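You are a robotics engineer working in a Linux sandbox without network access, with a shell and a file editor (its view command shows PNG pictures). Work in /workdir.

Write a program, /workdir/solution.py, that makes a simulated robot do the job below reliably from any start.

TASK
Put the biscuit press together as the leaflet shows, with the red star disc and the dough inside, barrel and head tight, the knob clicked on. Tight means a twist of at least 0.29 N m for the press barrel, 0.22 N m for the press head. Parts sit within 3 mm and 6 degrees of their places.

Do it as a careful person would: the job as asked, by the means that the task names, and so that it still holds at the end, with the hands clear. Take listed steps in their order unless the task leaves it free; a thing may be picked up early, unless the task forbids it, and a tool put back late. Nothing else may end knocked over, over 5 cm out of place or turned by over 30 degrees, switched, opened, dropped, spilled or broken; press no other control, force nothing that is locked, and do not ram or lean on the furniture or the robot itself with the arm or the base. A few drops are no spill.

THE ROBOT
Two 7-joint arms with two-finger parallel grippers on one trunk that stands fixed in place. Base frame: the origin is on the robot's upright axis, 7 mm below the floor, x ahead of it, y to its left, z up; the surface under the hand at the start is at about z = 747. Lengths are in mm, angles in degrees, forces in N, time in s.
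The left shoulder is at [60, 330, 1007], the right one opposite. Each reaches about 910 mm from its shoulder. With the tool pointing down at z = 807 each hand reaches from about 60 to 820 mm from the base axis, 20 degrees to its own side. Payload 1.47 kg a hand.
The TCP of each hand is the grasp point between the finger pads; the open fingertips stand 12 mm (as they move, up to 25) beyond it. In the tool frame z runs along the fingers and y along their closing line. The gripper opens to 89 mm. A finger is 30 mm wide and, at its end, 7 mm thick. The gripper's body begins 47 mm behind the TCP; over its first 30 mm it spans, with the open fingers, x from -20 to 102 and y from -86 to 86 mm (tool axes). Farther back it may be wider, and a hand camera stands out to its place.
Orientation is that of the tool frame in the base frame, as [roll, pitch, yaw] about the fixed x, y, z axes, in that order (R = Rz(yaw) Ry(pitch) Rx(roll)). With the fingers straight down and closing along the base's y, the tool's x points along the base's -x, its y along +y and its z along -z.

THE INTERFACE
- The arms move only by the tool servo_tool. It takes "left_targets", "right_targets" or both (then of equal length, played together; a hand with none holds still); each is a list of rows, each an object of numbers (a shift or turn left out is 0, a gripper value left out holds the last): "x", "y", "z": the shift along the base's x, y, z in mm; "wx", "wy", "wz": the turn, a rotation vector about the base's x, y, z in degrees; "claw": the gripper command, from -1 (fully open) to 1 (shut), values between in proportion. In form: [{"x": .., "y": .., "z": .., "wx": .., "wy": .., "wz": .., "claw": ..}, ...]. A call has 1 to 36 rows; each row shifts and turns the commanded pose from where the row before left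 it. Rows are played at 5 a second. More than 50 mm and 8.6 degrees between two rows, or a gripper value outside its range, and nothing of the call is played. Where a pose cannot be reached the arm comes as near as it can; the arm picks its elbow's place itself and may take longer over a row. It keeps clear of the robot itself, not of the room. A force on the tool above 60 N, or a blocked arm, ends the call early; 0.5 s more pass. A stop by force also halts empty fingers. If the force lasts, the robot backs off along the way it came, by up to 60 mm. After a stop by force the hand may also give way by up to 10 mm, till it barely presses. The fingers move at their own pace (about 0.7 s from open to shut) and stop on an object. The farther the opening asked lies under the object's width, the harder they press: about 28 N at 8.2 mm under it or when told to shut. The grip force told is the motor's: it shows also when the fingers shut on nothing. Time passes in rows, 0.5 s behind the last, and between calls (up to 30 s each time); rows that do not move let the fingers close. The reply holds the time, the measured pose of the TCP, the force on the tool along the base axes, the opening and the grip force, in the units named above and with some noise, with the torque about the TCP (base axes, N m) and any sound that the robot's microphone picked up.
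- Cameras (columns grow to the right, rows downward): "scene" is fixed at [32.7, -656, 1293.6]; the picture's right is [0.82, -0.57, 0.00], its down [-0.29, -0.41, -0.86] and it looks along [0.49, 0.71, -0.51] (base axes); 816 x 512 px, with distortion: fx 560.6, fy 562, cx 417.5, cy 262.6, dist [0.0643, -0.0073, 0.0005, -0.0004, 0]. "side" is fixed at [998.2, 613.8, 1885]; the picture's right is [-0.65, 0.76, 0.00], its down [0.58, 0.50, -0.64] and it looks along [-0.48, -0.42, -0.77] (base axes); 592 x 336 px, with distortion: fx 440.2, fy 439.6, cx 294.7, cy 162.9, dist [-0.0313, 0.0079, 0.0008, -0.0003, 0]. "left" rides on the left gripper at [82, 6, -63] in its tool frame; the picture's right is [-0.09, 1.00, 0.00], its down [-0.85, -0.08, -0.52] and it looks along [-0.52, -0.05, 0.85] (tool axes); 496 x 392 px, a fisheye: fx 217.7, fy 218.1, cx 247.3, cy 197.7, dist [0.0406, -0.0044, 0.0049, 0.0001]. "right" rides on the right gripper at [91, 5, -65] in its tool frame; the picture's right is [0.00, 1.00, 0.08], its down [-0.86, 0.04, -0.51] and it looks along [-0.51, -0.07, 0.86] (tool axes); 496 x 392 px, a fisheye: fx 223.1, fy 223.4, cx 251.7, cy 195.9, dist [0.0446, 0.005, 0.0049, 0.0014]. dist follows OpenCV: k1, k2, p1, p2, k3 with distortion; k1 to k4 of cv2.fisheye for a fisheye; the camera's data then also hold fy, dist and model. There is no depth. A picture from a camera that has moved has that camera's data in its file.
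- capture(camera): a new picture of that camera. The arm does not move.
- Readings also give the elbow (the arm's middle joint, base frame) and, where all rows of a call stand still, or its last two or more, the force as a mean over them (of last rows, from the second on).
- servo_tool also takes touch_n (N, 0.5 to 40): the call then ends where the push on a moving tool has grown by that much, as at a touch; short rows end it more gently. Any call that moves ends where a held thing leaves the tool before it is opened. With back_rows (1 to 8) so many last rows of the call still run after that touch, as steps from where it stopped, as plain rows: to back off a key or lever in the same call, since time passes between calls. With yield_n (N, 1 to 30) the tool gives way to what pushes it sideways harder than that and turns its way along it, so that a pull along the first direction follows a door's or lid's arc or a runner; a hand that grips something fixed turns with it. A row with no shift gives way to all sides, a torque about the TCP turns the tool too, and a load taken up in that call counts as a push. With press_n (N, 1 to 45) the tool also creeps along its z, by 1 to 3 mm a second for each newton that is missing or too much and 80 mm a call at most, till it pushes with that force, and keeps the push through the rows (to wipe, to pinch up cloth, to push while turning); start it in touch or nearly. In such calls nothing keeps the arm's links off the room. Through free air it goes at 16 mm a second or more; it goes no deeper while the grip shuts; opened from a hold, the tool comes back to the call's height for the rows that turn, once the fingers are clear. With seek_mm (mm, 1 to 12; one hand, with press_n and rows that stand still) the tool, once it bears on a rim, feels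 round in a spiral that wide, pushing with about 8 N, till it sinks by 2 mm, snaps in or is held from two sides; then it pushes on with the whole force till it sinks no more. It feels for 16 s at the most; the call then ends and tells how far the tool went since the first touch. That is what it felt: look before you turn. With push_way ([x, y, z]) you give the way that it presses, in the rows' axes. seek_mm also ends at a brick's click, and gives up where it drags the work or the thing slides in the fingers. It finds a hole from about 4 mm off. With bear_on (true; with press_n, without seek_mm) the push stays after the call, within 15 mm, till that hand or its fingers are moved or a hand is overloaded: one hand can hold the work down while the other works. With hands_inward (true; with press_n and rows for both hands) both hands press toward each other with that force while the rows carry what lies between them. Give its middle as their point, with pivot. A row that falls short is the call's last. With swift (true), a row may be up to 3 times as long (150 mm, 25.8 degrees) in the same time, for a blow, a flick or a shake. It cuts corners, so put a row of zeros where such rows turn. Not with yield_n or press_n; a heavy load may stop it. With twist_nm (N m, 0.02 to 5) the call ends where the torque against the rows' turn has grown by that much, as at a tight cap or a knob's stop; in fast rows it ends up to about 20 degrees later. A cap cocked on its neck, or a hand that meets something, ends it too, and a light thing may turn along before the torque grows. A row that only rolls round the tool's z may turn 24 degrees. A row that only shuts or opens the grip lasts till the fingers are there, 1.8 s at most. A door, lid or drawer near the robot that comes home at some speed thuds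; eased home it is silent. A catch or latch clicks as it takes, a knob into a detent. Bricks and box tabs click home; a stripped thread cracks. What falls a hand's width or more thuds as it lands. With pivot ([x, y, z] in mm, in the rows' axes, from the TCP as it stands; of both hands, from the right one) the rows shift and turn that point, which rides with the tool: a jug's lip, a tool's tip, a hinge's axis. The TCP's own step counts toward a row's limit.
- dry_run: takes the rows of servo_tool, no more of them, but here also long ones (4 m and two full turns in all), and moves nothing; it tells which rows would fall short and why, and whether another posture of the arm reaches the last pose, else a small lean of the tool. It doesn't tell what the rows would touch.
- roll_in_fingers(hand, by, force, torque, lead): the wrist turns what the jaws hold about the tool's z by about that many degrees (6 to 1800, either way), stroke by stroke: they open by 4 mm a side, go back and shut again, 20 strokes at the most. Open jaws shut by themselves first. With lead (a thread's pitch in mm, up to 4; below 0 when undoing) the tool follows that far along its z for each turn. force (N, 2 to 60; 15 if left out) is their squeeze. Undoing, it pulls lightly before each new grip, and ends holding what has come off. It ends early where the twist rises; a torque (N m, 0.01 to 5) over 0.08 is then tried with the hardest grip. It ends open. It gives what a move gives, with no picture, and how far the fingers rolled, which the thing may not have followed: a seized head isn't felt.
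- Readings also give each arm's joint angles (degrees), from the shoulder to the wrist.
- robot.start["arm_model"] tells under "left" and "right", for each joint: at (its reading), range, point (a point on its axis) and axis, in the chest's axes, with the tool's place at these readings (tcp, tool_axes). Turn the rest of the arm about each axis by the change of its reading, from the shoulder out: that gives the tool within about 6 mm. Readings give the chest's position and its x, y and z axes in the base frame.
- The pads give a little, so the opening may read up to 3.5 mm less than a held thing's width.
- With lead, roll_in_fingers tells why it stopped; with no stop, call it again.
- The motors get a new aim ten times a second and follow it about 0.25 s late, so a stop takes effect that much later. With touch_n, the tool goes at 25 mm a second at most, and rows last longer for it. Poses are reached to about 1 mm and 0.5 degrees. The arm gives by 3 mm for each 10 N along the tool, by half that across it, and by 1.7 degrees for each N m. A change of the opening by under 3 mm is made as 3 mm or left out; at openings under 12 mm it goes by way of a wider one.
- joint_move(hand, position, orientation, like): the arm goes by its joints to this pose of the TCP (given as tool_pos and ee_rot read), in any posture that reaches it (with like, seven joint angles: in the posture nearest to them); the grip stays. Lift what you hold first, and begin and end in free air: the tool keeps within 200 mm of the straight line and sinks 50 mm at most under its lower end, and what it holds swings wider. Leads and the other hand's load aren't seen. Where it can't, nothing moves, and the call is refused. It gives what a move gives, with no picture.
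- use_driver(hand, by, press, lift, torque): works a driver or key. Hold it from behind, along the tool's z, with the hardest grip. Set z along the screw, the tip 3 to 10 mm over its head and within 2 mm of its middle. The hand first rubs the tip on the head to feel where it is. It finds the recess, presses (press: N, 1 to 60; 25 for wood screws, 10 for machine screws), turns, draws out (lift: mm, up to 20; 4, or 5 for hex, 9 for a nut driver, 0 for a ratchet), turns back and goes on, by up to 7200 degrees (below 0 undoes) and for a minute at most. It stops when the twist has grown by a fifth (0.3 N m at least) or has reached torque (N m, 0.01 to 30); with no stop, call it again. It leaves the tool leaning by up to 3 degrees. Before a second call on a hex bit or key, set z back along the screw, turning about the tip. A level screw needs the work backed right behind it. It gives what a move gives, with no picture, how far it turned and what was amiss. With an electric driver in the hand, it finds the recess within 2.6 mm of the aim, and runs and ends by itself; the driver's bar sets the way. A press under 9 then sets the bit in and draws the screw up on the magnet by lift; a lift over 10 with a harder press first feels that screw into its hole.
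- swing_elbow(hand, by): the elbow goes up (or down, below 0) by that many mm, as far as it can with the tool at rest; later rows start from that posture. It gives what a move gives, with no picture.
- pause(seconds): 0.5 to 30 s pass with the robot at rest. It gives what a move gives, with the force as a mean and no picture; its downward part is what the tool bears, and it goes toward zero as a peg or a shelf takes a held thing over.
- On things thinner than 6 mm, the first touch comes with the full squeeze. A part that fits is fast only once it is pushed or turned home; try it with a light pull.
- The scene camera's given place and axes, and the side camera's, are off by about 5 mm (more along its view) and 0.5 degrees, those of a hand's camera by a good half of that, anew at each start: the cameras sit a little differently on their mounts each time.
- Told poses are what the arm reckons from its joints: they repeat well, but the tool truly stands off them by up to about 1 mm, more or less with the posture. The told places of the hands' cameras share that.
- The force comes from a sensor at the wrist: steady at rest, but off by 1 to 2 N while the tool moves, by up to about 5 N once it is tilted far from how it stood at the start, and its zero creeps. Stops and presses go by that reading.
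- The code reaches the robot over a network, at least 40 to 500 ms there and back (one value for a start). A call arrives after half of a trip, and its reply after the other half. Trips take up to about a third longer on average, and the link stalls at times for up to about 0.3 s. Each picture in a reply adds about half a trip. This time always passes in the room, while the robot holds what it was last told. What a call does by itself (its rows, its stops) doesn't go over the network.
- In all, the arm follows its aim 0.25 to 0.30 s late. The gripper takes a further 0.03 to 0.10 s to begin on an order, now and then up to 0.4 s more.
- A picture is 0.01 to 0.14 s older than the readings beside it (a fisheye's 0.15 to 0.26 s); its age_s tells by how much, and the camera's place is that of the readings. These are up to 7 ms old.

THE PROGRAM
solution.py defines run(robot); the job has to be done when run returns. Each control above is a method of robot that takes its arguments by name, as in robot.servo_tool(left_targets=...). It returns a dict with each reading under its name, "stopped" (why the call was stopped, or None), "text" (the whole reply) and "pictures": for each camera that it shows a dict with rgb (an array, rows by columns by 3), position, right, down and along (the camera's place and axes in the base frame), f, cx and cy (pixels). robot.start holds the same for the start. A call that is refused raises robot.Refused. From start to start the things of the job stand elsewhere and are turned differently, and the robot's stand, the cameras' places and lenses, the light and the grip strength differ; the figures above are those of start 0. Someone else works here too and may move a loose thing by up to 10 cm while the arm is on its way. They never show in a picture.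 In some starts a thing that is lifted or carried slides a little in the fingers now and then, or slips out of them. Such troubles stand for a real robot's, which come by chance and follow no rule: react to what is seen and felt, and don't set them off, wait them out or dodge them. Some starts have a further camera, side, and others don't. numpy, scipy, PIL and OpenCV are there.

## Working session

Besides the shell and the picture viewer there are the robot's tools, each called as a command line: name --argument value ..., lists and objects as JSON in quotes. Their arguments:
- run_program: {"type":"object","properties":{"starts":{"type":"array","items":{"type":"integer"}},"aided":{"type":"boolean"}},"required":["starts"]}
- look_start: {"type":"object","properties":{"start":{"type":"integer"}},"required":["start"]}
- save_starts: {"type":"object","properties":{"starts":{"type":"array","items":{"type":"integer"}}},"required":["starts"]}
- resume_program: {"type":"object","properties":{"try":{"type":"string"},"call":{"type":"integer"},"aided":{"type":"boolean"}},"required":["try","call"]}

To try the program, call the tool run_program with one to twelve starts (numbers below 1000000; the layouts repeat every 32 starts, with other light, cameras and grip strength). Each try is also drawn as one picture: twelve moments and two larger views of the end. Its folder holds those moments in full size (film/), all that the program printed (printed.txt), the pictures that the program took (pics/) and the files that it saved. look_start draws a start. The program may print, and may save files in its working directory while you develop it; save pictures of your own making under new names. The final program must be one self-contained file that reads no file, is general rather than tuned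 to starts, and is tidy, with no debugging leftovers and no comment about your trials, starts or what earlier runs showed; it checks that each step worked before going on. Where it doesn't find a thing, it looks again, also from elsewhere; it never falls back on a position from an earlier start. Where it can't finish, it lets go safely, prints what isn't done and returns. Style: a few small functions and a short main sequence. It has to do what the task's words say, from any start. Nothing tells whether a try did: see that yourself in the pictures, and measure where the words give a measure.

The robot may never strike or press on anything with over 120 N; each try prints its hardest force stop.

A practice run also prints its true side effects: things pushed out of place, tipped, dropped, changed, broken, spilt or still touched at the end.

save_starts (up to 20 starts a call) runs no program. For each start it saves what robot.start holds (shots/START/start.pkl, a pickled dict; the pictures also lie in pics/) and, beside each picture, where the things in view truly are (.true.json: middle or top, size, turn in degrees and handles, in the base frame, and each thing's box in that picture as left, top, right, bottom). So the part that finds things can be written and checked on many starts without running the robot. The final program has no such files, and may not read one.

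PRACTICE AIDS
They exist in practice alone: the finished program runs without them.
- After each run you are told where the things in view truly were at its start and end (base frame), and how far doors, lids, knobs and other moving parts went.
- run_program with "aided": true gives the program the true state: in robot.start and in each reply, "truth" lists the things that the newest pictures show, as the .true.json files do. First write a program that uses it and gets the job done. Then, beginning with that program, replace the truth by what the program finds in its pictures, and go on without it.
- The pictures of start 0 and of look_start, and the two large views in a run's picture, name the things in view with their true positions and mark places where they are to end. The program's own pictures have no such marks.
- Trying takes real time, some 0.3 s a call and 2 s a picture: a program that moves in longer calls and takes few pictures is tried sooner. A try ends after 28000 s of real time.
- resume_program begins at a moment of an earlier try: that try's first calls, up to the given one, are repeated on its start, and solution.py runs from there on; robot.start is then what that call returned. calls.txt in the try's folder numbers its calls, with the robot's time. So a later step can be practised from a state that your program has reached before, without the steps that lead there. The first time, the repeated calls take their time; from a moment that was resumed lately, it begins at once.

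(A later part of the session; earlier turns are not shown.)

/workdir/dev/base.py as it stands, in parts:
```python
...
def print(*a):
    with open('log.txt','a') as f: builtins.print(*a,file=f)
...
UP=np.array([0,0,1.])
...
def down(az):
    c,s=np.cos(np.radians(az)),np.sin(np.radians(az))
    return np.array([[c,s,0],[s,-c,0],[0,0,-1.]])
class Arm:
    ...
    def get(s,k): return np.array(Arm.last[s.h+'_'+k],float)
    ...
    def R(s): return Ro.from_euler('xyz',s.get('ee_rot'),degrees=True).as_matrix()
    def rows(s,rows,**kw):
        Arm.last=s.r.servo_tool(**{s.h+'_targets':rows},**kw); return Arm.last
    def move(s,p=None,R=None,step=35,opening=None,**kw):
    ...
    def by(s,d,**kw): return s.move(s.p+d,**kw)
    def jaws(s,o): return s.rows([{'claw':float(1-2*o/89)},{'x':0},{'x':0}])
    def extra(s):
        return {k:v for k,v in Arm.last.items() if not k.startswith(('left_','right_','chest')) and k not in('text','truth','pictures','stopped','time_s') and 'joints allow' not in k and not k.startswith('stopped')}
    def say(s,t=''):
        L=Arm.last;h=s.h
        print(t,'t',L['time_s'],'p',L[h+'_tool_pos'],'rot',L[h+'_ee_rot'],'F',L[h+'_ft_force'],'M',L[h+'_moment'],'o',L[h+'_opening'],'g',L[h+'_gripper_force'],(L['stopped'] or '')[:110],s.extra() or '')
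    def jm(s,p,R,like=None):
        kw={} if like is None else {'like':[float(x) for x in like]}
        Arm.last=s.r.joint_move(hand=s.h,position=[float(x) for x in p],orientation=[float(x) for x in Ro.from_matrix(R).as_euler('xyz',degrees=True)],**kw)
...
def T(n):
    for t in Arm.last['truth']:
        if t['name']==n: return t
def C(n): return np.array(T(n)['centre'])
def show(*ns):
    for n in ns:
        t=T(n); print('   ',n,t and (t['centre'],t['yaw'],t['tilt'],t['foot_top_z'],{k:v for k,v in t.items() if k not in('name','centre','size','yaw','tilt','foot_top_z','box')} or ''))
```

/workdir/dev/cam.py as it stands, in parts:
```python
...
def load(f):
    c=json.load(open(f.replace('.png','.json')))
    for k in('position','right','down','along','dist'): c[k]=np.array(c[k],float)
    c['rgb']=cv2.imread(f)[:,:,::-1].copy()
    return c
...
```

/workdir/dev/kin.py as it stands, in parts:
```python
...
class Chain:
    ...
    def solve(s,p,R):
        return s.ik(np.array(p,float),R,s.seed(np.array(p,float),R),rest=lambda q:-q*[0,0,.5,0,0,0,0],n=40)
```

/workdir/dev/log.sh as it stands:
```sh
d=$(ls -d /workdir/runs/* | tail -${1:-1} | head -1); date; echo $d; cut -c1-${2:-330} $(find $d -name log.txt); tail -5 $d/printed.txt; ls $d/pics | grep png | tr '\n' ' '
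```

View /workdir/v/a.png

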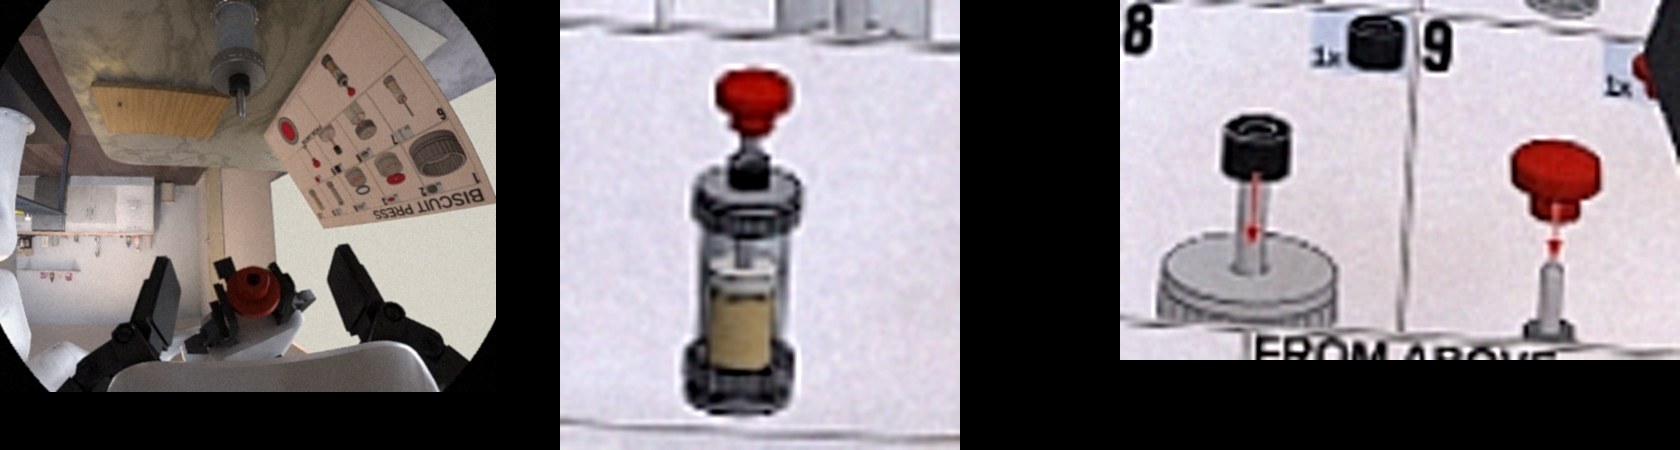

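```bash
cd /workdir
cat > dev/e9.py <<'E'
def run(robot):
    L=Arm(robot,'left');R=Arm(robot,'right')
    K={h:Chain(robot.start['arm_model'][h]) for h in('left','right')}
    def go(A,p,Rm):
        q=K[A.h].solve(p,Rm); A.jm(p,Rm,q)
    def top(n): return np.r_[C(n)[:2],T(n)['foot_top_z'][1]]
    go(L,[400,350,1050],down(60))
    p=top('plunger'); go(R,p+UP*120,down(-90)); R.move(p+UP*10,opening=30); R.jaws(0); R.say()
    o=[]
    for i in range(14):
        R.rows([{'z':-2.5},{'x':0},{'x':0}]); o.append((round(float(R.p[2]-p[2]),1),float(R.get('ft_force')[2])))
        if o[-1][1]>50 or o[-1][0]<3: break
    print(o)
    R.rows([{'z':2.5}]*(i+1-3)); R.jaws(30); R.by([0,0,100]); p=top('plunger')
    c=top('plunger knob'); R.move([c[0],c[1],R.p[2]],opening=55); R.move(c+UP*(24.3-14)); R.jaws(0); R.by([0,0,170])
    R.move(p+UP*70); R.move(p+UP*44); R.by([0,0,-30],step=2,touch_n=3); show('plunger knob','plunger')
    o=[]
    for i in range(30):
        R.rows([{'z':-1.2},{'x':0},{'x':0}]); o.append((round(float(R.p[2]-p[2]),1),float(R.get('ft_force')[2])))
        if o[-1][1]>48 or R.extra(): break
    print(o); R.say(); show('plunger knob','plunger')
    R.rows([{'z':1.2}]*(i+6)); show('plunger knob','plunger')
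E
cat dev/base.py dev/kin.py dev/e9.py > solution.py
```

```text
(no output)
```

run_program --starts '[12,6,19,44]' --aided true

```text
start 12: the program ran to its end; ended at 68 s after 38 calls; force stops 0; side effects: press knob is still touched; picture: runs/013_start12/film.png
truly, at the start (base frame, mm): press foot ring middle [507.0, -23.0, 750.0], turned 30.0 degrees; star disc middle [381.0, 294.0, 767.0], turned -107.0 degrees; sealing ring middle [472.0, 253.0, 765.0], turned 129.0 degrees; dough log middle [584.0, 435.0, 763.0], turned 63.0 degrees; plunger middle [395.0, -222.0, 802.0], turned 28.0 degrees; stop collar middle [334.0, -210.0, 759.0], turned 89.0 degrees; press barrel middle [592.0, 322.0, 774.0], turned -97.0 degrees; press head middle [468.0, -416.0, 745.0], turned 63.0 degrees; plunger knob middle [345.0, -410.0, 750.0], turned -37.0 degrees; diamond disc middle [390.0, 237.0, 767.0], turned -83.0 degrees; disc stand middle [471.0, 307.0, 751.0], turned -83.0 degrees; flower disc middle [375.0, 355.0, 767.0], turned -83.0 degrees; plunger stand middle [432.0, -288.0, 749.0], turned -91.0 degrees; biscuit press leaflet middle [765.0, -132.0, 869.0], turned -82.0 degrees
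truly, at the end (base frame, mm): press foot ring middle [507.0, -23.0, 750.0], turned 30.0 degrees; star disc middle [381.0, 294.0, 767.0], turned -107.0 degrees; sealing ring middle [472.0, 253.0, 765.0], turned 129.0 degrees; dough log middle [584.0, 435.0, 763.0], turned 63.0 degrees; plunger middle [394.0, -223.0, 809.0], turned 30.0 degrees; stop collar middle [335.0, -210.0, 759.0], turned 89.0 degrees; press barrel middle [592.0, 322.0, 774.0], turned -97.0 degrees; press head middle [468.0, -416.0, 745.0], turned 63.0 degrees; plunger knob middle [394.0, -223.0, 863.0], turned -37.0 degrees; plunger stand middle [433.0, -288.0, 749.0], turned -91.0 degrees; flower disc middle [375.0, 355.0, 767.0], turned -83.0 degrees; diamond disc middle [390.0, 237.0, 767.0], turned -83.0 degrees; disc stand middle [471.0, 307.0, 751.0], turned -83.0 degrees; biscuit press leaflet middle [765.0, -132.0, 869.0], turned -82.0 degrees

start 6: the program ran to its end; ended at 92 s after 55 calls; force stops 0; side effects: press knob is still touched; picture: runs/013_start6/film.png
truly, at the start (base frame, mm): press foot ring middle [486.0, 99.0, 745.0], turned -173.0 degrees; star disc middle [392.0, 395.0, 762.0], turned 87.0 degrees; sealing ring middle [484.0, 346.0, 761.0], turned 74.0 degrees; dough log middle [397.0, 253.0, 757.0], turned 68.0 degrees; plunger middle [385.0, -336.0, 781.0], turned -152.0 degrees; stop collar middle [276.0, -188.0, 739.0], turned -143.0 degrees; press barrel middle [518.0, 440.0, 769.0], turned -133.0 degrees; press head middle [535.0, -229.0, 755.0], turned 147.0 degrees; plunger knob middle [580.0, -113.0, 745.0], turned 9.0 degrees; diamond disc middle [397.0, 340.0, 762.0], turned -90.0 degrees; plunger stand middle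 [443.0, -210.0, 744.0], turned -103.0 degrees; flower disc middle [396.0, 451.0, 762.0], turned -90.0 degrees; disc stand middle [486.0, 396.0, 746.0], turned -90.0 degrees; biscuit press leaflet middle [735.0, 176.0, 864.0], turned -95.0 degrees
truly, at the end (base frame, mm): press foot ring middle [486.0, 99.0, 745.0], turned -173.0 degrees; star disc middle [392.0, 395.0, 762.0], turned 87.0 degrees; sealing ring middle [484.0, 346.0, 761.0], turned 74.0 degrees; dough log middle [397.0, 253.0, 757.0], turned 68.0 degrees; plunger middle [387.0, -337.0, 782.0], turned -149.0 degrees; stop collar middle [276.0, -188.0, 739.0], turned -143.0 degrees; press barrel middle [518.0, 440.0, 769.0], turned -133.0 degrees; press head middle [535.0, -229.0, 755.0], turned 147.0 degrees; plunger knob middle [385.0, -337.0, 861.0], turned 11.0 degrees; plunger stand middle [443.0, -210.0, 744.0], turned -103.0 degrees; diamond disc middle [397.0, 340.0, 762.0], turned -90.0 degrees; flower disc middle [396.0, 451.0, 762.0], turned -90.0 degrees; disc stand middle [486.0, 396.0, 746.0], turned -90.0 degrees; biscuit press leaflet middle [735.0, 176.0, 864.0], turned -95.0 degrees

start 19: the program ran to its end; ended at 58 s after 30 calls; force stops 0; side effects: press knob is still touched; picture: runs/013_start19/film.png
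truly, at the start (base frame, mm): press foot ring middle [497.0, -124.0, 756.0], turned 34.0 degrees; star disc middle [520.0, 252.0, 773.0], turned -91.0 degrees; sealing ring middle [595.0, 200.0, 771.0], turned 97.0 degrees; dough log middle [422.0, 151.0, 768.0], turned 10.0 degrees; plunger middle [547.0, -472.0, 807.0], turned -171.0 degrees; stop collar middle [579.0, -226.0, 750.0], turned -5.0 degrees; press barrel middle [799.0, 208.0, 765.0], turned -2.0 degrees; press head middle [531.0, -328.0, 766.0], turned 156.0 degrees; plunger knob middle [455.0, -388.0, 771.0], turned -54.0 degrees; plunger stand middle [497.0, -380.0, 755.0], turned -110.0 degrees; diamond disc middle [514.0, 191.0, 773.0], turned -93.0 degrees; flower disc middle [521.0, 308.0, 773.0], turned -93.0 degrees
truly, at the end (base frame, mm): press foot ring middle [497.0, -124.0, 756.0], turned 34.0 degrees; star disc middle [520.0, 252.0, 773.0], turned -91.0 degrees; sealing ring middle [595.0, 200.0, 771.0], turned 97.0 degrees; dough log middle [422.0, 151.0, 768.0], turned 10.0 degrees; plunger middle [547.0, -472.0, 814.0], turned -171.0 degrees; stop collar middle [579.0, -226.0, 750.0], turned -5.0 degrees; press barrel middle [799.0, 208.0, 765.0], turned -2.0 degrees; press head middle [532.0, -329.0, 766.0], turned 156.0 degrees; plunger knob middle [547.0, -472.0, 867.0], turned -55.0 degrees; plunger stand middle [498.0, -381.0, 755.0], turned -110.0 degrees; flower disc middle [521.0, 308.0, 773.0], turned -93.0 degrees; diamond disc middle [514.0, 191.0, 773.0], turned -93.0 degrees; disc stand middle [601.0, 245.0, 757.0], turned -93.0 degrees

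start 44: the program ran to its end; ended at 79 s after 49 calls; force stops 0; side effects: the hand isn't clear of press plunger; picture: runs/013_start44/film.png
truly, at the start (base frame, mm): press foot ring middle [507.0, -23.0, 750.0], turned 30.0 degrees; star disc middle [381.0, 294.0, 767.0], turned -107.0 degrees; sealing ring middle [472.0, 253.0, 765.0], turned 129.0 degrees; dough log middle [581.0, 436.0, 763.0], turned 62.0 degrees; plunger middle [395.0, -222.0, 802.0], turned 28.0 degrees; stop collar middle [334.0, -210.0, 759.0], turned 89.0 degrees; press barrel middle [592.0, 322.0, 774.0], turned -97.0 degrees; press head middle [468.0, -416.0, 745.0], turned 63.0 degrees; plunger knob middle [345.0, -410.0, 750.0], turned -37.0 degrees; diamond disc middle [390.0, 237.0, 767.0], turned -83.0 degrees; disc stand middle [471.0, 307.0, 751.0], turned -83.0 degrees; flower disc middle [375.0, 355.0, 767.0], turned -83.0 degrees; plunger stand middle [432.0, -288.0, 749.0], turned -91.0 degrees; biscuit press leaflet middle [765.0, -132.0, 869.0], turned -82.0 degrees
truly, at the end (base frame, mm): press foot ring middle [507.0, -23.0, 750.0], turned 30.0 degrees; star disc middle [381.0, 294.0, 767.0], turned -107.0 degrees; sealing ring middle [472.0, 253.0, 765.0], turned 129.0 degrees; dough log middle [581.0, 436.0, 763.0], turned 62.0 degrees; plunger middle [398.0, -222.0, 802.0], turned 31.0 degrees; stop collar middle [335.0, -210.0, 759.0], turned 89.0 degrees; press barrel middle [592.0, 322.0, 774.0], turned -97.0 degrees; press head middle [468.0, -416.0, 745.0], turned 63.0 degrees; plunger knob middle [324.0, -458.0, 750.0], turned -82.0 degrees; plunger stand middle [433.0, -288.0, 749.0], turned -91.0 degrees; flower disc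 middle [375.0, 355.0, 767.0], turned -83.0 degrees; diamond disc middle [390.0, 237.0, 767.0], turned -83.0 degrees; disc stand middle [471.0, 307.0, 751.0], turned -83.0 degrees; biscuit press leaflet middle [765.0, -132.0, 869.0], turned -82.0 degrees
```

```bash
cd /workdir; for i in 4 3 2 1; do sh dev/log.sh $i 600; done
```

```text
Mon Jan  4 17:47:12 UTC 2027
/workdir/runs/013_start12
 t 16.5 p [394.6, -222.3, 862.3] rot [179.9, 0.1, -90.0] F [-0.1, 0.0, 0.5] M [0.01, -0.01, 0.0] o 8.6 g 28.0  
[(10.4, 6.1), (10.3, 10.1), (10.6, 13.4), (10.2, 19.0), (10.2, 22.9), (10.2, 27.6), (8.4, 27.4), (5.8, 28.3), (4.2, 30.3), (1.2, 29.8)]
    plunger knob ([394.0, -224.0, 857.0], -37.0, 0, [843.0, 871.0], '')
    plunger ([394.0, -223.0, 802.0], 30.0, 0, [752.0, 852.0], '')
[(29.0, 2.8), (29.1, 4.7), (29.0, 7.7), (28.9, 9.6), (28.9, 11.4), (28.8, 13.2), (28.8, 14.9), (28.7, 16.6), (28.6, 16.9), (28.4, 19.7), (27.8, 22.3)]
 t 64.1 p [397.9, -221.7, 879.8] rot [-179.7, 0.2, -90.0] F [-3.4, -1.4, 22.3] M [-0.12, 0.19, 0.01] o 37.4 g 28.0  {'heard': 'snap'}
    plunger knob ([398.0, -222.0, 856.0], -37.0, 0, [842.0, 870.0], '')
    plunger ([398.0, -222.0, 802.0], 30.0, 0, [751.0, 852.0], '')
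    plunger knob ([394.0, -223.0, 863.0], -37.0, 0, [849.0, 876.0], '')
    plunger ([394.0, -223.0, 809.0], 30.0, 0, [758.0, 859.0], '')
000_left.png 000_right.png 000_scene.png 000_side.png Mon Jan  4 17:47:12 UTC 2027
/workdir/runs/013_start19
 t 16.6 p [547.3, -471.8, 867.4] rot [179.9, -0.1, -90.0] F [0.0, 0.1, 0.2] M [0.0, -0.04, -0.01] o 8.3 g 28.0  
[(10.4, 3.7), (10.4, 8.5), (10.4, 11.2), (10.6, 15.6), (9.5, 17.8), (6.0, 17.5), (4.8, 18.0), (2.2, 18.2)]
    plunger knob ([547.0, -472.0, 861.0], -55.0, 0, [848.0, 875.0], '')
    plunger ([547.0, -472.0, 807.0], -171.0, 0, [758.0, 857.0], '')
[(28.6, 2.9), (28.6, 4.7), (28.4, 6.0), (28.3, 7.2), (27.4, 9.3)]
 t 54.7 p [547.8, -472.2, 884.4] rot [179.8, -0.1, -90.0] F [-2.0, 0.3, 9.3] M [0.04, 0.14, -0.01] o 36.8 g 28.0  {'heard': 'snap'}
    plunger knob ([548.0, -472.0, 860.0], -55.0, 0, [847.0, 874.0], '')
    plunger ([548.0, -472.0, 807.0], -171.0, 0, [757.0, 857.0], '')
    plunger knob ([547.0, -472.0, 867.0], -55.0, 0, [854.0, 881.0], '')
    plunger ([547.0, -472.0, 814.0], -171.0, 0, [765.0, 864.0], '')
000_left.png 000_right.png 000_scene.png 000_side.png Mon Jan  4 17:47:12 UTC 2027
/workdir/runs/013_start44
 t 16.0 p [394.1, -221.6, 862.0] rot [-179.9, -0.3, -89.9] F [-0.1, 0.5, 0.1] M [-0.08, -0.03, 0.0] o 8.2 g 28.1  
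[(9.9, 4.7), (9.9, 9.7), (10.0, 13.6), (10.0, 18.8), (9.6, 22.3), (7.3, 23.8), (5.5, 24.3), (3.7, 24.1), (1.3, 24.7)]
    plunger knob ([324.0, -458.0, 750.0], -82.0, 0, [737.0, 764.0], '')
    plunger ([394.0, -223.0, 802.0], 30.0, 0, [752.0, 853.0], '')
[(25.0, 3.2), (24.9, 4.2), (24.8, 8.1), (24.9, 8.9), (25.1, 14.3), (25.0, 16.3), (25.1, 14.2), (25.3, 18.8), (25.5, 18.7), (25.0, 22.7), (25.0, 24.3), (25.0, 26.1), (25.3, 29.4), (25.3, 31.3), (25.4, 33.0), (25.3, 34.6), (25.3, 37.9), (25.4, 39.7), (25.5, 41.1), (25.5, 42.9), (25.6, 46.2), (25.7, 47.7), (25.6, 49.2)]
 t 72.7 p [403.6, -219.7, 877.6] rot [-177.9, 0.5, -89.9] F [-4.6, -1.4, 49.2] M [-0.03, -0.06, -0.01] o 0.0 g 22.2  
    plunger knob ([324.0, -458.0, 750.0], -82.0, 0, [737.0, 764.0], '')
    plunger ([403.0, -220.0, 803.0], 31.0, 5, [751.0, 855.0], '')
    plunger knob ([324.0, -458.0, 750.0], -82.0, 0, [737.0, 764.0], '')
    plunger ([398.0, -222.0, 802.0], 31.0, 0, [752.0, 852.0], '')
000_left.png 000_right.png 000_scene.png 000_side.png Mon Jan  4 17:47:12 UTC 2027
/workdir/runs/013_start6
 t 15.9 p [384.9, -336.3, 841.2] rot [179.8, 0.2, -89.8] F [-0.1, 0.1, -0.2] M [0.0, -0.01, 0.0] o 8.5 g 27.9  
[(10.2, 6.6), (10.3, 10.5), (10.3, 16.6), (10.4, 20.9), (8.8, 24.0), (6.1, 24.0), (3.9, 24.9), (1.5, 24.3)]
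    plunger knob ([385.0, -337.0, 836.0], 9.0, 0, [822.0, 849.0], '')
    plunger ([385.0, -337.0, 781.0], -149.0, 0, [732.0, 831.0], '')
[(28.8, 2.6), (28.8, 4.8), (28.7, 6.3), (28.7, 10.5), (28.7, 13.0), (28.8, 15.1), (28.7, 16.8), (28.7, 18.9), (28.9, 22.8), (28.8, 24.3), (28.9, 25.9), (28.8, 27.7), (28.7, 29.4), (28.5, 31.1), (28.4, 32.7), (27.6, 33.9), (25.5, 32.4), (24.9, 33.3), (23.2, 33.3), (22.4, 33.1), (21.2, 33.1), (19.5, 32.8), (18.3, 32.7), (17.0, 32.7), (15.7, 32.8), (14.5, 32.2), (13.6, 32.3), (12.7, 32.2), (11.0, 32.3), (9.6, 32.0)]
 t 84.0 p [392.2, -337.1, 840.6] rot [-178.8, 0.1, -89.9] F [-3.9, -0.9, 32.0] M [0.02, 0.1, 0.0] o 36.0 g 26.3  
    plunger knob ([392.0, -337.0, 835.0], 11.0, 0, [822.0, 849.0], '')
    plunger ([392.0, -337.0, 781.0], -148.0, 0, [732.0, 831.0], '')
    plunger knob ([385.0, -337.0, 861.0], 11.0, 1, [847.0, 875.0], '')
    plunger ([387.0, -337.0, 782.0], -149.0, 3, [731.0, 833.0], '')
000_left.png 000_right.png 000_scene.png 000_side.png 
```

```bash
cd /workdir
cat > dev/e9.py <<'E'
def run(robot):
    L=Arm(robot,'left');R=Arm(robot,'right')
    K={h:Chain(robot.start['arm_model'][h]) for h in('left','right')}
    def go(A,p,Rm):
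        q=K[A.h].solve(p,Rm); A.jm(p,Rm,q)
    def top(n): return np.r_[C(n)[:2],T(n)['foot_top_z'][1]]
    go(L,[400,350,1050],down(60))
    p=top('plunger'); go(R,p+UP*120,down(-90)); R.move(top('plunger')+UP*50); p=top('plunger'); R.move(p+UP*10,opening=30); R.jaws(0)
    o=[];g=R.get('gripper_force')
    R.rows([{'z':-7},{'x':0},{'x':0}])
    for i in range(14):
        R.rows([{'z':-3},{'x':0},{'x':0}]); o.append((round(float(R.p[2]-p[2]),1),float(R.get('ft_force')[2])))
        if o[-1][1]>50 or o[-1][0]<7: break
    print('slip',o[-1],g)
    R.rows([{'z':3}]*(i+2)); R.jaws(30); R.by([0,0,100]); p=top('plunger')
    c=top('plunger knob'); R.move([c[0],c[1],R.p[2]],opening=55); R.move(top('plunger knob')+UP*50); c=top('plunger knob'); R.move(c+UP*40); R.move(c+UP*(24.3-14)); R.jaws(0); R.by([0,0,170])
    p=top('plunger'); R.move(p+UP*70); R.move(p+UP*44); R.by([0,0,-30],step=2,touch_n=3); print('in',T('plunger')['foot_top_z'][1]-T('plunger knob')['foot_top_z'][0])
    R.jaws(55); R.by([0,0,25]); R.jaws(0); R.by([0,0,-20],step=2,touch_n=3); p=R.p
    o=[]
    for i in range(40):
        d=(p-R.p)*0.8; R.rows([{'z':-1.2,'x':d[0],'y':d[1]},{'x':0},{'x':0}]); o.append((round(float(R.p[2]-p[2]),1),float(R.get('ft_force')[2])))
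        if o[-1][1]>52 or R.extra(): break
    print(o[-3:],R.extra(),R.p-p,R.get('ft_force'))
E
cat dev/base.py dev/kin.py dev/e9.py > solution.py
```

```text
(no output)
```

run_program --starts '[6,38,70,102,44,76,108,51,83,28]' --aided true

```text
start 6: the program ran to its end; ended at 76 s after 47 calls; force stops 0; side effects: press knob is still touched; picture: runs/014_start6/film.png
truly, at the start (base frame, mm): press foot ring middle [486.0, 99.0, 745.0], turned -173.0 degrees; star disc middle [392.0, 395.0, 762.0], turned 87.0 degrees; sealing ring middle [484.0, 346.0, 761.0], turned 74.0 degrees; dough log middle [397.0, 253.0, 757.0], turned 68.0 degrees; plunger middle [385.0, -336.0, 781.0], turned -152.0 degrees; stop collar middle [276.0, -188.0, 739.0], turned -143.0 degrees; press barrel middle [518.0, 440.0, 769.0], turned -133.0 degrees; press head middle [535.0, -229.0, 755.0], turned 147.0 degrees; plunger knob middle [580.0, -113.0, 745.0], turned 9.0 degrees; diamond disc middle [397.0, 340.0, 762.0], turned -90.0 degrees; plunger stand middle [443.0, -210.0, 744.0], turned -103.0 degrees; flower disc middle [396.0, 451.0, 762.0], turned -90.0 degrees; disc stand middle [486.0, 396.0, 746.0], turned -90.0 degrees; biscuit press leaflet middle [735.0, 176.0, 864.0], turned -95.0 degrees
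truly, at the end (base frame, mm): press foot ring middle [486.0, 99.0, 745.0], turned -173.0 degrees; star disc middle [392.0, 395.0, 762.0], turned 87.0 degrees; sealing ring middle [484.0, 346.0, 761.0], turned 74.0 degrees; dough log middle [397.0, 253.0, 757.0], turned 68.0 degrees; plunger middle [387.0, -335.0, 781.0], turned -150.0 degrees; stop collar middle [276.0, -188.0, 739.0], turned -143.0 degrees; press barrel middle [518.0, 440.0, 769.0], turned -133.0 degrees; press head middle [535.0, -229.0, 755.0], turned 147.0 degrees; plunger knob middle [387.0, -335.0, 834.0], turned 13.0 degrees; plunger stand middle [443.0, -210.0, 744.0], turned -103.0 degrees; diamond disc middle [397.0, 340.0, 762.0], turned -90.0 degrees; flower disc middle [396.0, 451.0, 762.0], turned -90.0 degrees; disc stand middle [486.0, 396.0, 746.0], turned -90.0 degrees; biscuit press leaflet middle [735.0, 176.0, 864.0], turned -95.0 degrees

start 38: the program ran to its end; ended at 84 s after 48 calls; force stops 0; side effects: press knob is still touched; picture: runs/014_start38/film.png
truly, at the start (base frame, mm): press foot ring middle [487.0, 99.0, 745.0], turned -173.0 degrees; star disc middle [392.0, 395.0, 762.0], turned 87.0 degrees; sealing ring middle [484.0, 346.0, 761.0], turned 74.0 degrees; dough log middle [397.0, 253.0, 757.0], turned 68.0 degrees; plunger middle [384.0, -336.0, 781.0], turned -152.0 degrees; stop collar middle [276.0, -188.0, 739.0], turned -143.0 degrees; press barrel middle [518.0, 439.0, 769.0], turned -133.0 degrees; press head middle [535.0, -229.0, 755.0], turned 147.0 degrees; plunger knob middle [580.0, -113.0, 745.0], turned 9.0 degrees; diamond disc middle [397.0, 339.0, 762.0], turned -90.0 degrees; disc stand middle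 [486.0, 396.0, 746.0], turned -90.0 degrees; flower disc middle [396.0, 451.0, 762.0], turned -90.0 degrees; plunger stand middle [443.0, -210.0, 744.0], turned -103.0 degrees; biscuit press leaflet middle [735.0, 176.0, 864.0], turned -95.0 degrees
truly, at the end (base frame, mm): press foot ring middle [487.0, 99.0, 745.0], turned -173.0 degrees; star disc middle [392.0, 395.0, 762.0], turned 87.0 degrees; sealing ring middle [484.0, 346.0, 761.0], turned 74.0 degrees; dough log middle [397.0, 253.0, 757.0], turned 68.0 degrees; plunger middle [385.0, -336.0, 781.0], turned -149.0 degrees; stop collar middle [276.0, -188.0, 739.0], turned -143.0 degrees; press barrel middle [518.0, 439.0, 769.0], turned -133.0 degrees; press head middle [535.0, -229.0, 755.0], turned 147.0 degrees; plunger knob middle [385.0, -336.0, 834.0], turned 9.0 degrees; plunger stand middle [443.0, -210.0, 744.0], turned -103.0 degrees; diamond disc middle [397.0, 339.0, 762.0], turned -90.0 degrees; flower disc middle [396.0, 451.0, 762.0], turned -90.0 degrees; disc stand middle [486.0, 396.0, 746.0], turned -90.0 degrees; biscuit press leaflet middle [735.0, 176.0, 864.0], turned -95.0 degrees

start 70: the program ran to its end; ended at 81 s after 45 calls; force stops 0; side effects: press knob is still touched; picture: runs/014_start70/film.png
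truly, at the start (base frame, mm): press foot ring middle [487.0, 99.0, 745.0], turned -173.0 degrees; star disc middle [392.0, 395.0, 762.0], turned 87.0 degrees; sealing ring middle [484.0, 346.0, 761.0], turned 74.0 degrees; dough log middle [397.0, 253.0, 757.0], turned 68.0 degrees; plunger middle [384.0, -336.0, 781.0], turned -152.0 degrees; stop collar middle [276.0, -188.0, 739.0], turned -143.0 degrees; press barrel middle [518.0, 439.0, 769.0], turned -133.0 degrees; press head middle [535.0, -229.0, 755.0], turned 147.0 degrees; plunger knob middle [580.0, -113.0, 745.0], turned 9.0 degrees; plunger stand middle [443.0, -210.0, 744.0], turned -103.0 degrees; diamond disc middle [397.0, 339.0, 762.0], turned -90.0 degrees; flower disc middle [396.0, 451.0, 762.0], turned -90.0 degrees; disc stand middle [486.0, 396.0, 746.0], turned -90.0 degrees; biscuit press leaflet middle [735.0, 176.0, 864.0], turned -95.0 degrees
truly, at the end (base frame, mm): press foot ring middle [487.0, 99.0, 745.0], turned -173.0 degrees; star disc middle [392.0, 395.0, 762.0], turned 87.0 degrees; sealing ring middle [484.0, 346.0, 761.0], turned 74.0 degrees; dough log middle [397.0, 253.0, 757.0], turned 68.0 degrees; plunger middle [385.0, -335.0, 781.0], turned -148.0 degrees; stop collar middle [276.0, -188.0, 739.0], turned -143.0 degrees; press barrel middle [518.0, 439.0, 769.0], turned -133.0 degrees; press head middle [535.0, -229.0, 755.0], turned 147.0 degrees; plunger knob middle [385.0, -335.0, 834.0], turned 8.0 degrees; plunger stand middle [443.0, -210.0, 744.0], turned -103.0 degrees; diamond disc middle [397.0, 339.0, 762.0], turned -90.0 degrees; flower disc middle [396.0, 451.0, 762.0], turned -90.0 degrees; disc stand middle [486.0, 396.0, 746.0], turned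 -90.0 degrees; biscuit press leaflet middle [735.0, 176.0, 864.0], turned -95.0 degrees

start 102: the program ran to its end; ended at 82 s after 44 calls; force stops 0; side effects: press knob is still touched; picture: runs/014_start102/film.png
truly, at the start (base frame, mm): press foot ring middle [487.0, 99.0, 745.0], turned -173.0 degrees; star disc middle [392.0, 395.0, 762.0], turned 87.0 degrees; sealing ring middle [484.0, 346.0, 761.0], turned 74.0 degrees; dough log middle [397.0, 253.0, 757.0], turned 68.0 degrees; plunger middle [384.0, -336.0, 781.0], turned -152.0 degrees; stop collar middle [276.0, -188.0, 739.0], turned -143.0 degrees; press barrel middle [518.0, 439.0, 769.0], turned -133.0 degrees; press head middle [535.0, -229.0, 755.0], turned 147.0 degrees; plunger knob middle [580.0, -113.0, 745.0], turned 9.0 degrees; plunger stand middle [443.0, -210.0, 744.0], turned -103.0 degrees; diamond disc middle [397.0, 339.0, 762.0], turned -90.0 degrees; flower disc middle [396.0, 451.0, 762.0], turned -90.0 degrees; disc stand middle [486.0, 396.0, 746.0], turned -90.0 degrees; biscuit press leaflet middle [735.0, 176.0, 864.0], turned -95.0 degrees
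truly, at the end (base frame, mm): press foot ring middle [487.0, 99.0, 745.0], turned -173.0 degrees; star disc middle [392.0, 395.0, 762.0], turned 87.0 degrees; sealing ring middle [484.0, 346.0, 761.0], turned 74.0 degrees; dough log middle [397.0, 253.0, 757.0], turned 68.0 degrees; plunger middle [386.0, -337.0, 781.0], turned -150.0 degrees; stop collar middle [276.0, -188.0, 739.0], turned -143.0 degrees; press barrel middle [518.0, 439.0, 769.0], turned -133.0 degrees; press head middle [535.0, -229.0, 755.0], turned 147.0 degrees; plunger knob middle [386.0, -337.0, 834.0], turned 10.0 degrees; plunger stand middle [443.0, -210.0, 744.0], turned -103.0 degrees; diamond disc middle [397.0, 339.0, 762.0], turned -90.0 degrees; flower disc middle [396.0, 451.0, 762.0], turned -90.0 degrees; disc stand middle [486.0, 396.0, 746.0], turned -90.0 degrees; biscuit press leaflet middle [735.0, 176.0, 864.0], turned -95.0 degrees

start 44: the program ran to its end; ended at 61 s after 39 calls; force stops 0; side effects: press knob is still touched; picture: runs/014_start44/film.png
truly, at the start (base frame, mm): press foot ring middle [507.0, -23.0, 750.0], turned 30.0 degrees; star disc middle [381.0, 294.0, 767.0], turned -107.0 degrees; sealing ring middle [472.0, 253.0, 765.0], turned 129.0 degrees; dough log middle [581.0, 436.0, 763.0], turned 62.0 degrees; plunger middle [395.0, -222.0, 802.0], turned 28.0 degrees; stop collar middle [334.0, -210.0, 759.0], turned 89.0 degrees; press barrel middle [592.0, 322.0, 774.0], turned -97.0 degrees; press head middle [468.0, -416.0, 745.0], turned 63.0 degrees; plunger knob middle [345.0, -410.0, 750.0], turned -37.0 degrees; diamond disc middle [390.0, 237.0, 767.0], turned -83.0 degrees; disc stand middle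 [471.0, 307.0, 751.0], turned -83.0 degrees; flower disc middle [375.0, 355.0, 767.0], turned -83.0 degrees; plunger stand middle [432.0, -288.0, 749.0], turned -91.0 degrees; biscuit press leaflet middle [765.0, -132.0, 869.0], turned -82.0 degrees
truly, at the end (base frame, mm): press foot ring middle [507.0, -23.0, 750.0], turned 30.0 degrees; star disc middle [381.0, 294.0, 767.0], turned -107.0 degrees; sealing ring middle [472.0, 253.0, 765.0], turned 129.0 degrees; dough log middle [581.0, 436.0, 763.0], turned 62.0 degrees; plunger middle [397.0, -222.0, 802.0], turned 30.0 degrees; stop collar middle [334.0, -210.0, 759.0], turned 89.0 degrees; press barrel middle [592.0, 322.0, 774.0], turned -97.0 degrees; press head middle [468.0, -416.0, 745.0], turned 63.0 degrees; plunger knob middle [397.0, -222.0, 856.0], turned -37.0 degrees; plunger stand middle [432.0, -288.0, 749.0], turned -91.0 degrees; flower disc middle [375.0, 355.0, 767.0], turned -83.0 degrees; diamond disc middle [390.0, 237.0, 767.0], turned -83.0 degrees; disc stand middle [471.0, 307.0, 751.0], turned -83.0 degrees; biscuit press leaflet middle [765.0, -132.0, 869.0], turned -82.0 degrees

start 76: the program ran to its end; ended at 63 s after 32 calls; force stops 0; side effects: press knob is still touched; picture: runs/014_start76/film.png
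truly, at the start (base frame, mm): press foot ring middle [507.0, -23.0, 750.0], turned 30.0 degrees; star disc middle [381.0, 294.0, 767.0], turned -107.0 degrees; sealing ring middle [472.0, 253.0, 765.0], turned 129.0 degrees; dough log middle [584.0, 434.0, 763.0], turned 63.0 degrees; plunger middle [395.0, -222.0, 802.0], turned 28.0 degrees; stop collar middle [334.0, -210.0, 759.0], turned 89.0 degrees; press barrel middle [592.0, 322.0, 774.0], turned -97.0 degrees; press head middle [468.0, -416.0, 745.0], turned 63.0 degrees; plunger knob middle [345.0, -410.0, 750.0], turned -37.0 degrees; plunger stand middle [432.0, -288.0, 749.0], turned -91.0 degrees; biscuit press leaflet middle [765.0, -132.0, 869.0], turned -82.0 degrees; diamond disc middle [390.0, 237.0, 767.0], turned -83.0 degrees; flower disc middle [375.0, 355.0, 767.0], turned -83.0 degrees; disc stand middle [471.0, 307.0, 751.0], turned -83.0 degrees
truly, at the end (base frame, mm): press foot ring middle [507.0, -23.0, 750.0], turned 30.0 degrees; star disc middle [381.0, 294.0, 767.0], turned -107.0 degrees; sealing ring middle [472.0, 253.0, 765.0], turned 129.0 degrees; dough log middle [584.0, 434.0, 763.0], turned 63.0 degrees; plunger middle [395.0, -222.0, 802.0], turned 35.0 degrees; stop collar middle [334.0, -210.0, 759.0], turned 89.0 degrees; press barrel middle [592.0, 322.0, 774.0], turned -97.0 degrees; press head middle [468.0, -416.0, 745.0], turned 63.0 degrees; plunger knob middle [396.0, -222.0, 856.0], turned -36.0 degrees; plunger stand middle [432.0, -288.0, 749.0], turned -91.0 degrees; flower disc middle [375.0, 355.0, 767.0], turned -83.0 degrees; diamond disc middle [390.0, 237.0, 767.0], turned -83.0 degrees; disc stand middle [471.0, 307.0, 751.0], turned -83.0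 degrees; biscuit press leaflet middle [765.0, -132.0, 869.0], turned -82.0 degrees

start 108: the program ran to its end; ended at 62 s after 35 calls; force stops 0; side effects: press knob is still touched; picture: runs/014_start108/film.png
truly, at the start (base frame, mm): press foot ring middle [507.0, -23.0, 750.0], turned 30.0 degrees; star disc middle [381.0, 294.0, 767.0], turned -107.0 degrees; sealing ring middle [472.0, 253.0, 765.0], turned 129.0 degrees; dough log middle [540.0, 442.0, 754.0], turned 85.0 degrees; plunger middle [395.0, -222.0, 802.0], turned 28.0 degrees; stop collar middle [334.0, -210.0, 759.0], turned 89.0 degrees; press barrel middle [592.0, 322.0, 774.0], turned -97.0 degrees; press head middle [468.0, -416.0, 745.0], turned 63.0 degrees; plunger knob middle [345.0, -410.0, 750.0], turned -37.0 degrees; diamond disc middle [390.0, 237.0, 767.0], turned -83.0 degrees; disc stand middle [471.0, 307.0, 751.0], turned -83.0 degrees; flower disc middle [375.0, 355.0, 767.0], turned -83.0 degrees; plunger stand middle [432.0, -288.0, 749.0], turned -91.0 degrees; biscuit press leaflet middle [765.0, -132.0, 869.0], turned -82.0 degrees
truly, at the end (base frame, mm): press foot ring middle [507.0, -23.0, 750.0], turned 30.0 degrees; star disc middle [381.0, 294.0, 767.0], turned -107.0 degrees; sealing ring middle [472.0, 253.0, 765.0], turned 129.0 degrees; dough log middle [540.0, 442.0, 754.0], turned 85.0 degrees; plunger middle [395.0, -223.0, 802.0], turned 36.0 degrees; stop collar middle [334.0, -210.0, 759.0], turned 89.0 degrees; press barrel middle [592.0, 322.0, 774.0], turned -97.0 degrees; press head middle [468.0, -416.0, 745.0], turned 63.0 degrees; plunger knob middle [396.0, -223.0, 856.0], turned -37.0 degrees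; plunger stand middle [432.0, -288.0, 749.0], turned -91.0 degrees; flower disc middle [375.0, 355.0, 767.0], turned -83.0 degrees; diamond disc middle [390.0, 237.0, 767.0], turned -83.0 degrees; disc stand middle [471.0, 307.0, 751.0], turned -83.0 degrees; biscuit press leaflet middle [765.0, -132.0, 869.0], turned -82.0 degrees

start 51: the program ran to its end; ended at 66 s after 43 calls; force stops 0; side effects: press knob is still touched; picture: runs/014_start51/film.png
truly, at the start (base frame, mm): press foot ring middle [497.0, -124.0, 756.0], turned 34.0 degrees; star disc middle [520.0, 252.0, 773.0], turned -91.0 degrees; sealing ring middle [595.0, 200.0, 771.0], turned 97.0 degrees; dough log middle [422.0, 151.0, 768.0], turned 10.0 degrees; plunger middle [547.0, -472.0, 807.0], turned -171.0 degrees; stop collar middle [579.0, -226.0, 750.0], turned -5.0 degrees; press barrel middle [807.0, 213.0, 764.0], turned -5.0 degrees; press head middle [531.0, -328.0, 766.0], turned 156.0 degrees; plunger knob middle [455.0, -388.0, 771.0], turned -54.0 degrees; plunger stand middle [497.0, -380.0, 755.0], turned -110.0 degrees; diamond disc middle [514.0, 191.0, 773.0], turned -93.0 degrees; flower disc middle [521.0, 308.0, 773.0], turned -93.0 degrees; disc stand middle [601.0, 245.0, 757.0], turned -93.0 degrees
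truly, at the end (base frame, mm): press foot ring middle [497.0, -124.0, 756.0], turned 34.0 degrees; star disc middle [520.0, 252.0, 773.0], turned -91.0 degrees; sealing ring middle [595.0, 200.0, 771.0], turned 97.0 degrees; dough log middle [422.0, 151.0, 768.0], turned 10.0 degrees; plunger middle [548.0, -472.0, 807.0], turned -170.0 degrees; stop collar middle [579.0, -226.0, 750.0], turned -5.0 degrees; press barrel middle [807.0, 213.0, 764.0], turned -5.0 degrees; press head middle [532.0, -329.0, 766.0], turned 156.0 degrees; plunger knob middle [548.0, -472.0, 860.0], turned -54.0 degrees; plunger stand middle [498.0, -381.0, 755.0], turned -110.0 degrees; flower disc middle [521.0, 308.0, 773.0], turned -93.0 degrees; diamond disc middle [514.0, 191.0, 773.0], turned -93.0 degrees; disc stand middle [601.0, 245.0, 757.0], turned -93.0 degrees

start 83: the program ran to its end; ended at 121 s after 64 calls; force stops 0; side effects: press plunger is still touched; picture: runs/014_start83/film.png
truly, at the start (base frame, mm): press foot ring middle [497.0, -124.0, 756.0], turned 34.0 degrees; star disc middle [520.0, 252.0, 773.0], turned -91.0 degrees; sealing ring middle [595.0, 200.0, 771.0], turned 97.0 degrees; dough log middle [422.0, 151.0, 768.0], turned 10.0 degrees; plunger middle [547.0, -472.0, 807.0], turned -171.0 degrees; stop collar middle [579.0, -226.0, 750.0], turned -5.0 degrees; press barrel middle [806.0, 211.0, 764.0], turned -3.0 degrees; press head middle [531.0, -328.0, 766.0], turned 156.0 degrees; plunger knob middle [455.0, -388.0, 771.0], turned -54.0 degrees; plunger stand middle [497.0, -380.0, 755.0], turned -110.0 degrees; diamond disc middle [514.0, 191.0, 773.0], turned -93.0 degrees; flower disc middle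 [521.0, 308.0, 773.0], turned -93.0 degrees; disc stand middle [601.0, 245.0, 757.0], turned -93.0 degrees
truly, at the end (base frame, mm): press foot ring middle [497.0, -124.0, 756.0], turned 34.0 degrees; star disc middle [520.0, 252.0, 773.0], turned -91.0 degrees; sealing ring middle [595.0, 200.0, 771.0], turned 97.0 degrees; dough log middle [422.0, 151.0, 768.0], turned 10.0 degrees; plunger middle [549.0, -473.0, 807.0], turned -170.0 degrees; stop collar middle [579.0, -226.0, 750.0], turned -5.0 degrees; press barrel middle [806.0, 211.0, 764.0], turned -3.0 degrees; press head middle [532.0, -329.0, 766.0], turned 156.0 degrees; plunger knob middle [538.0, -424.0, 771.0], turned -55.0 degrees; plunger stand middle [499.0, -381.0, 755.0], turned -110.0 degrees; flower disc middle [521.0, 308.0, 773.0], turned -93.0 degrees; diamond disc middle [514.0, 191.0, 773.0], turned -93.0 degrees; disc stand middle [601.0, 245.0, 757.0], turned -93.0 degrees

start 28: the program ran to its end; ended at 73 s after 39 calls; force stops 0; side effects: press knob is still touched; picture: runs/014_start28/film.png
truly, at the start (base frame, mm): press foot ring middle [580.0, 101.0, 758.0], turned 14.0 degrees; star disc middle [362.0, 321.0, 774.0], turned 125.0 degrees; sealing ring middle [456.0, 311.0, 773.0], turned 115.0 degrees; dough log middle [444.0, 199.0, 771.0], turned 16.0 degrees; plunger middle [513.0, -291.0, 809.0], turned 168.0 degrees; stop collar middle [407.0, -277.0, 767.0], turned 50.0 degrees; press barrel middle [518.0, 400.0, 782.0], turned -152.0 degrees; press head middle [651.0, -329.0, 753.0], turned 2.0 degrees; plunger knob middle [570.0, -187.0, 758.0], turned 47.0 degrees; diamond disc middle [383.0, 270.0, 774.0], turned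 -67.0 degrees; flower disc middle [338.0, 375.0, 774.0], turned -67.0 degrees; disc stand middle [442.0, 357.0, 759.0], turned -67.0 degrees; plunger stand middle [477.0, -299.0, 757.0], turned -98.0 degrees
truly, at the end (base frame, mm): press foot ring middle [580.0, 101.0, 758.0], turned 14.0 degrees; star disc middle [362.0, 321.0, 774.0], turned 125.0 degrees; sealing ring middle [456.0, 311.0, 773.0], turned 115.0 degrees; dough log middle [444.0, 199.0, 771.0], turned 16.0 degrees; plunger middle [516.0, -290.0, 809.0], turned 168.0 degrees; stop collar middle [407.0, -277.0, 767.0], turned 50.0 degrees; press barrel middle [518.0, 400.0, 782.0], turned -152.0 degrees; press head middle [651.0, -329.0, 753.0], turned 2.0 degrees; plunger knob middle [516.0, -290.0, 863.0], turned 55.0 degrees; plunger stand middle [478.0, -299.0, 757.0], turned -98.0 degrees; flower disc middle [338.0, 375.0, 774.0], turned -67.0 degrees; diamond disc middle [383.0, 270.0, 774.0], turned -67.0 degrees; disc stand middle [442.0, 357.0, 759.0], turned -67.0 degrees; biscuit press leaflet middle [815.0, 7.0, 878.0], turned -95.0 degrees
```

```bash
cd /workdir; for d in runs/014*; do echo $d $(cat $(find $d -name log.txt) | grep -v SHORT); done
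```

```text
runs/014_start102 slip (4.5, 44.0) 27.6 in 9.0 [(-0.5, 24.2), (-0.6, 26.2), (-1.4, 26.0)] {'heard': 'snap'} [ 0.2 0.3 -1.4] [-2.3 0.8 26. ]
runs/014_start108 slip (6.2, 16.9) 28.1 in 9.0 [(-0.4, 14.2), (-0.5, 16.0), (-1.4, 16.0)] {'heard': 'snap'} [ 0.3 0.1 -1.4] [-0.8 -0.5 16. ]
runs/014_start28 slip (6.6, 30.3) 27.5 in 9.0 [(-0.3, 14.1), (-0.4, 15.5), (-1.5, 17.5)] {'heard': 'snap'} [ 0.7 0.2 -1.5] [-1.4 -0.5 17.5]
runs/014_start38 slip (4.4, 40.7) 28.1 in 9.0 [(-0.5, 34.9), (-0.6, 36.0), (-1.5, 36.4)] {'heard': 'snap'} [ 0.3 0.3 -1.5] [-2.8 0.5 36.4]
runs/014_start44 slip (6.7, 23.8) 28.2 in 9.0 [(-0.2, 21.0), (-0.3, 22.4), (-1.4, 23.0)] {'heard': 'snap'} [ 0.3 0.3 -1.4] [-1.2 0.2 23. ]
runs/014_start51 slip (5.5, 37.9) 28.2 in 9.0 [(-0.4, 14.7), (-0.6, 17.4), (-1.4, 17.5)] {'heard': 'snap'} [ 0.5 0.2 -1.4] [-0.9 0. 17.5]
runs/014_start6 slip (5.6, 23.5) 27.4 in 9.0 [(-0.5, 39.5), (-0.5, 41.4), (-1.5, 41.4)] {'heard': 'snap'} [ 0.5 -0.2 -1.5] [-4.2 -2.6 41.4]
runs/014_start70 slip (4.7, 29.1) 27.4 in 9.0 [(-0.5, 33.6), (-0.5, 34.9), (-1.2, 35.5)] {'heard': 'snap'} [ 0.6 -0.2 -1.2] [-1.5 -1. 35.5]
runs/014_start76 slip (5.3, 21.8) 28.0 in 9.0 [(-0.2, 5.9), (-0.4, 9.4), (-1.2, 9.8)] {'heard': 'snap'} [ 0.3 0.2 -1.2] [-0.2 -1.1 9.8]
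runs/014_start83 slip (6.8, 24.0) 28.0 in 99.0 [(-5.4, 50.7), (-5.4, 51.1), (-5.4, 53.3)] {} [ 0.6 -0.3 -5.4] [-7.1 3.2 53.3]
```

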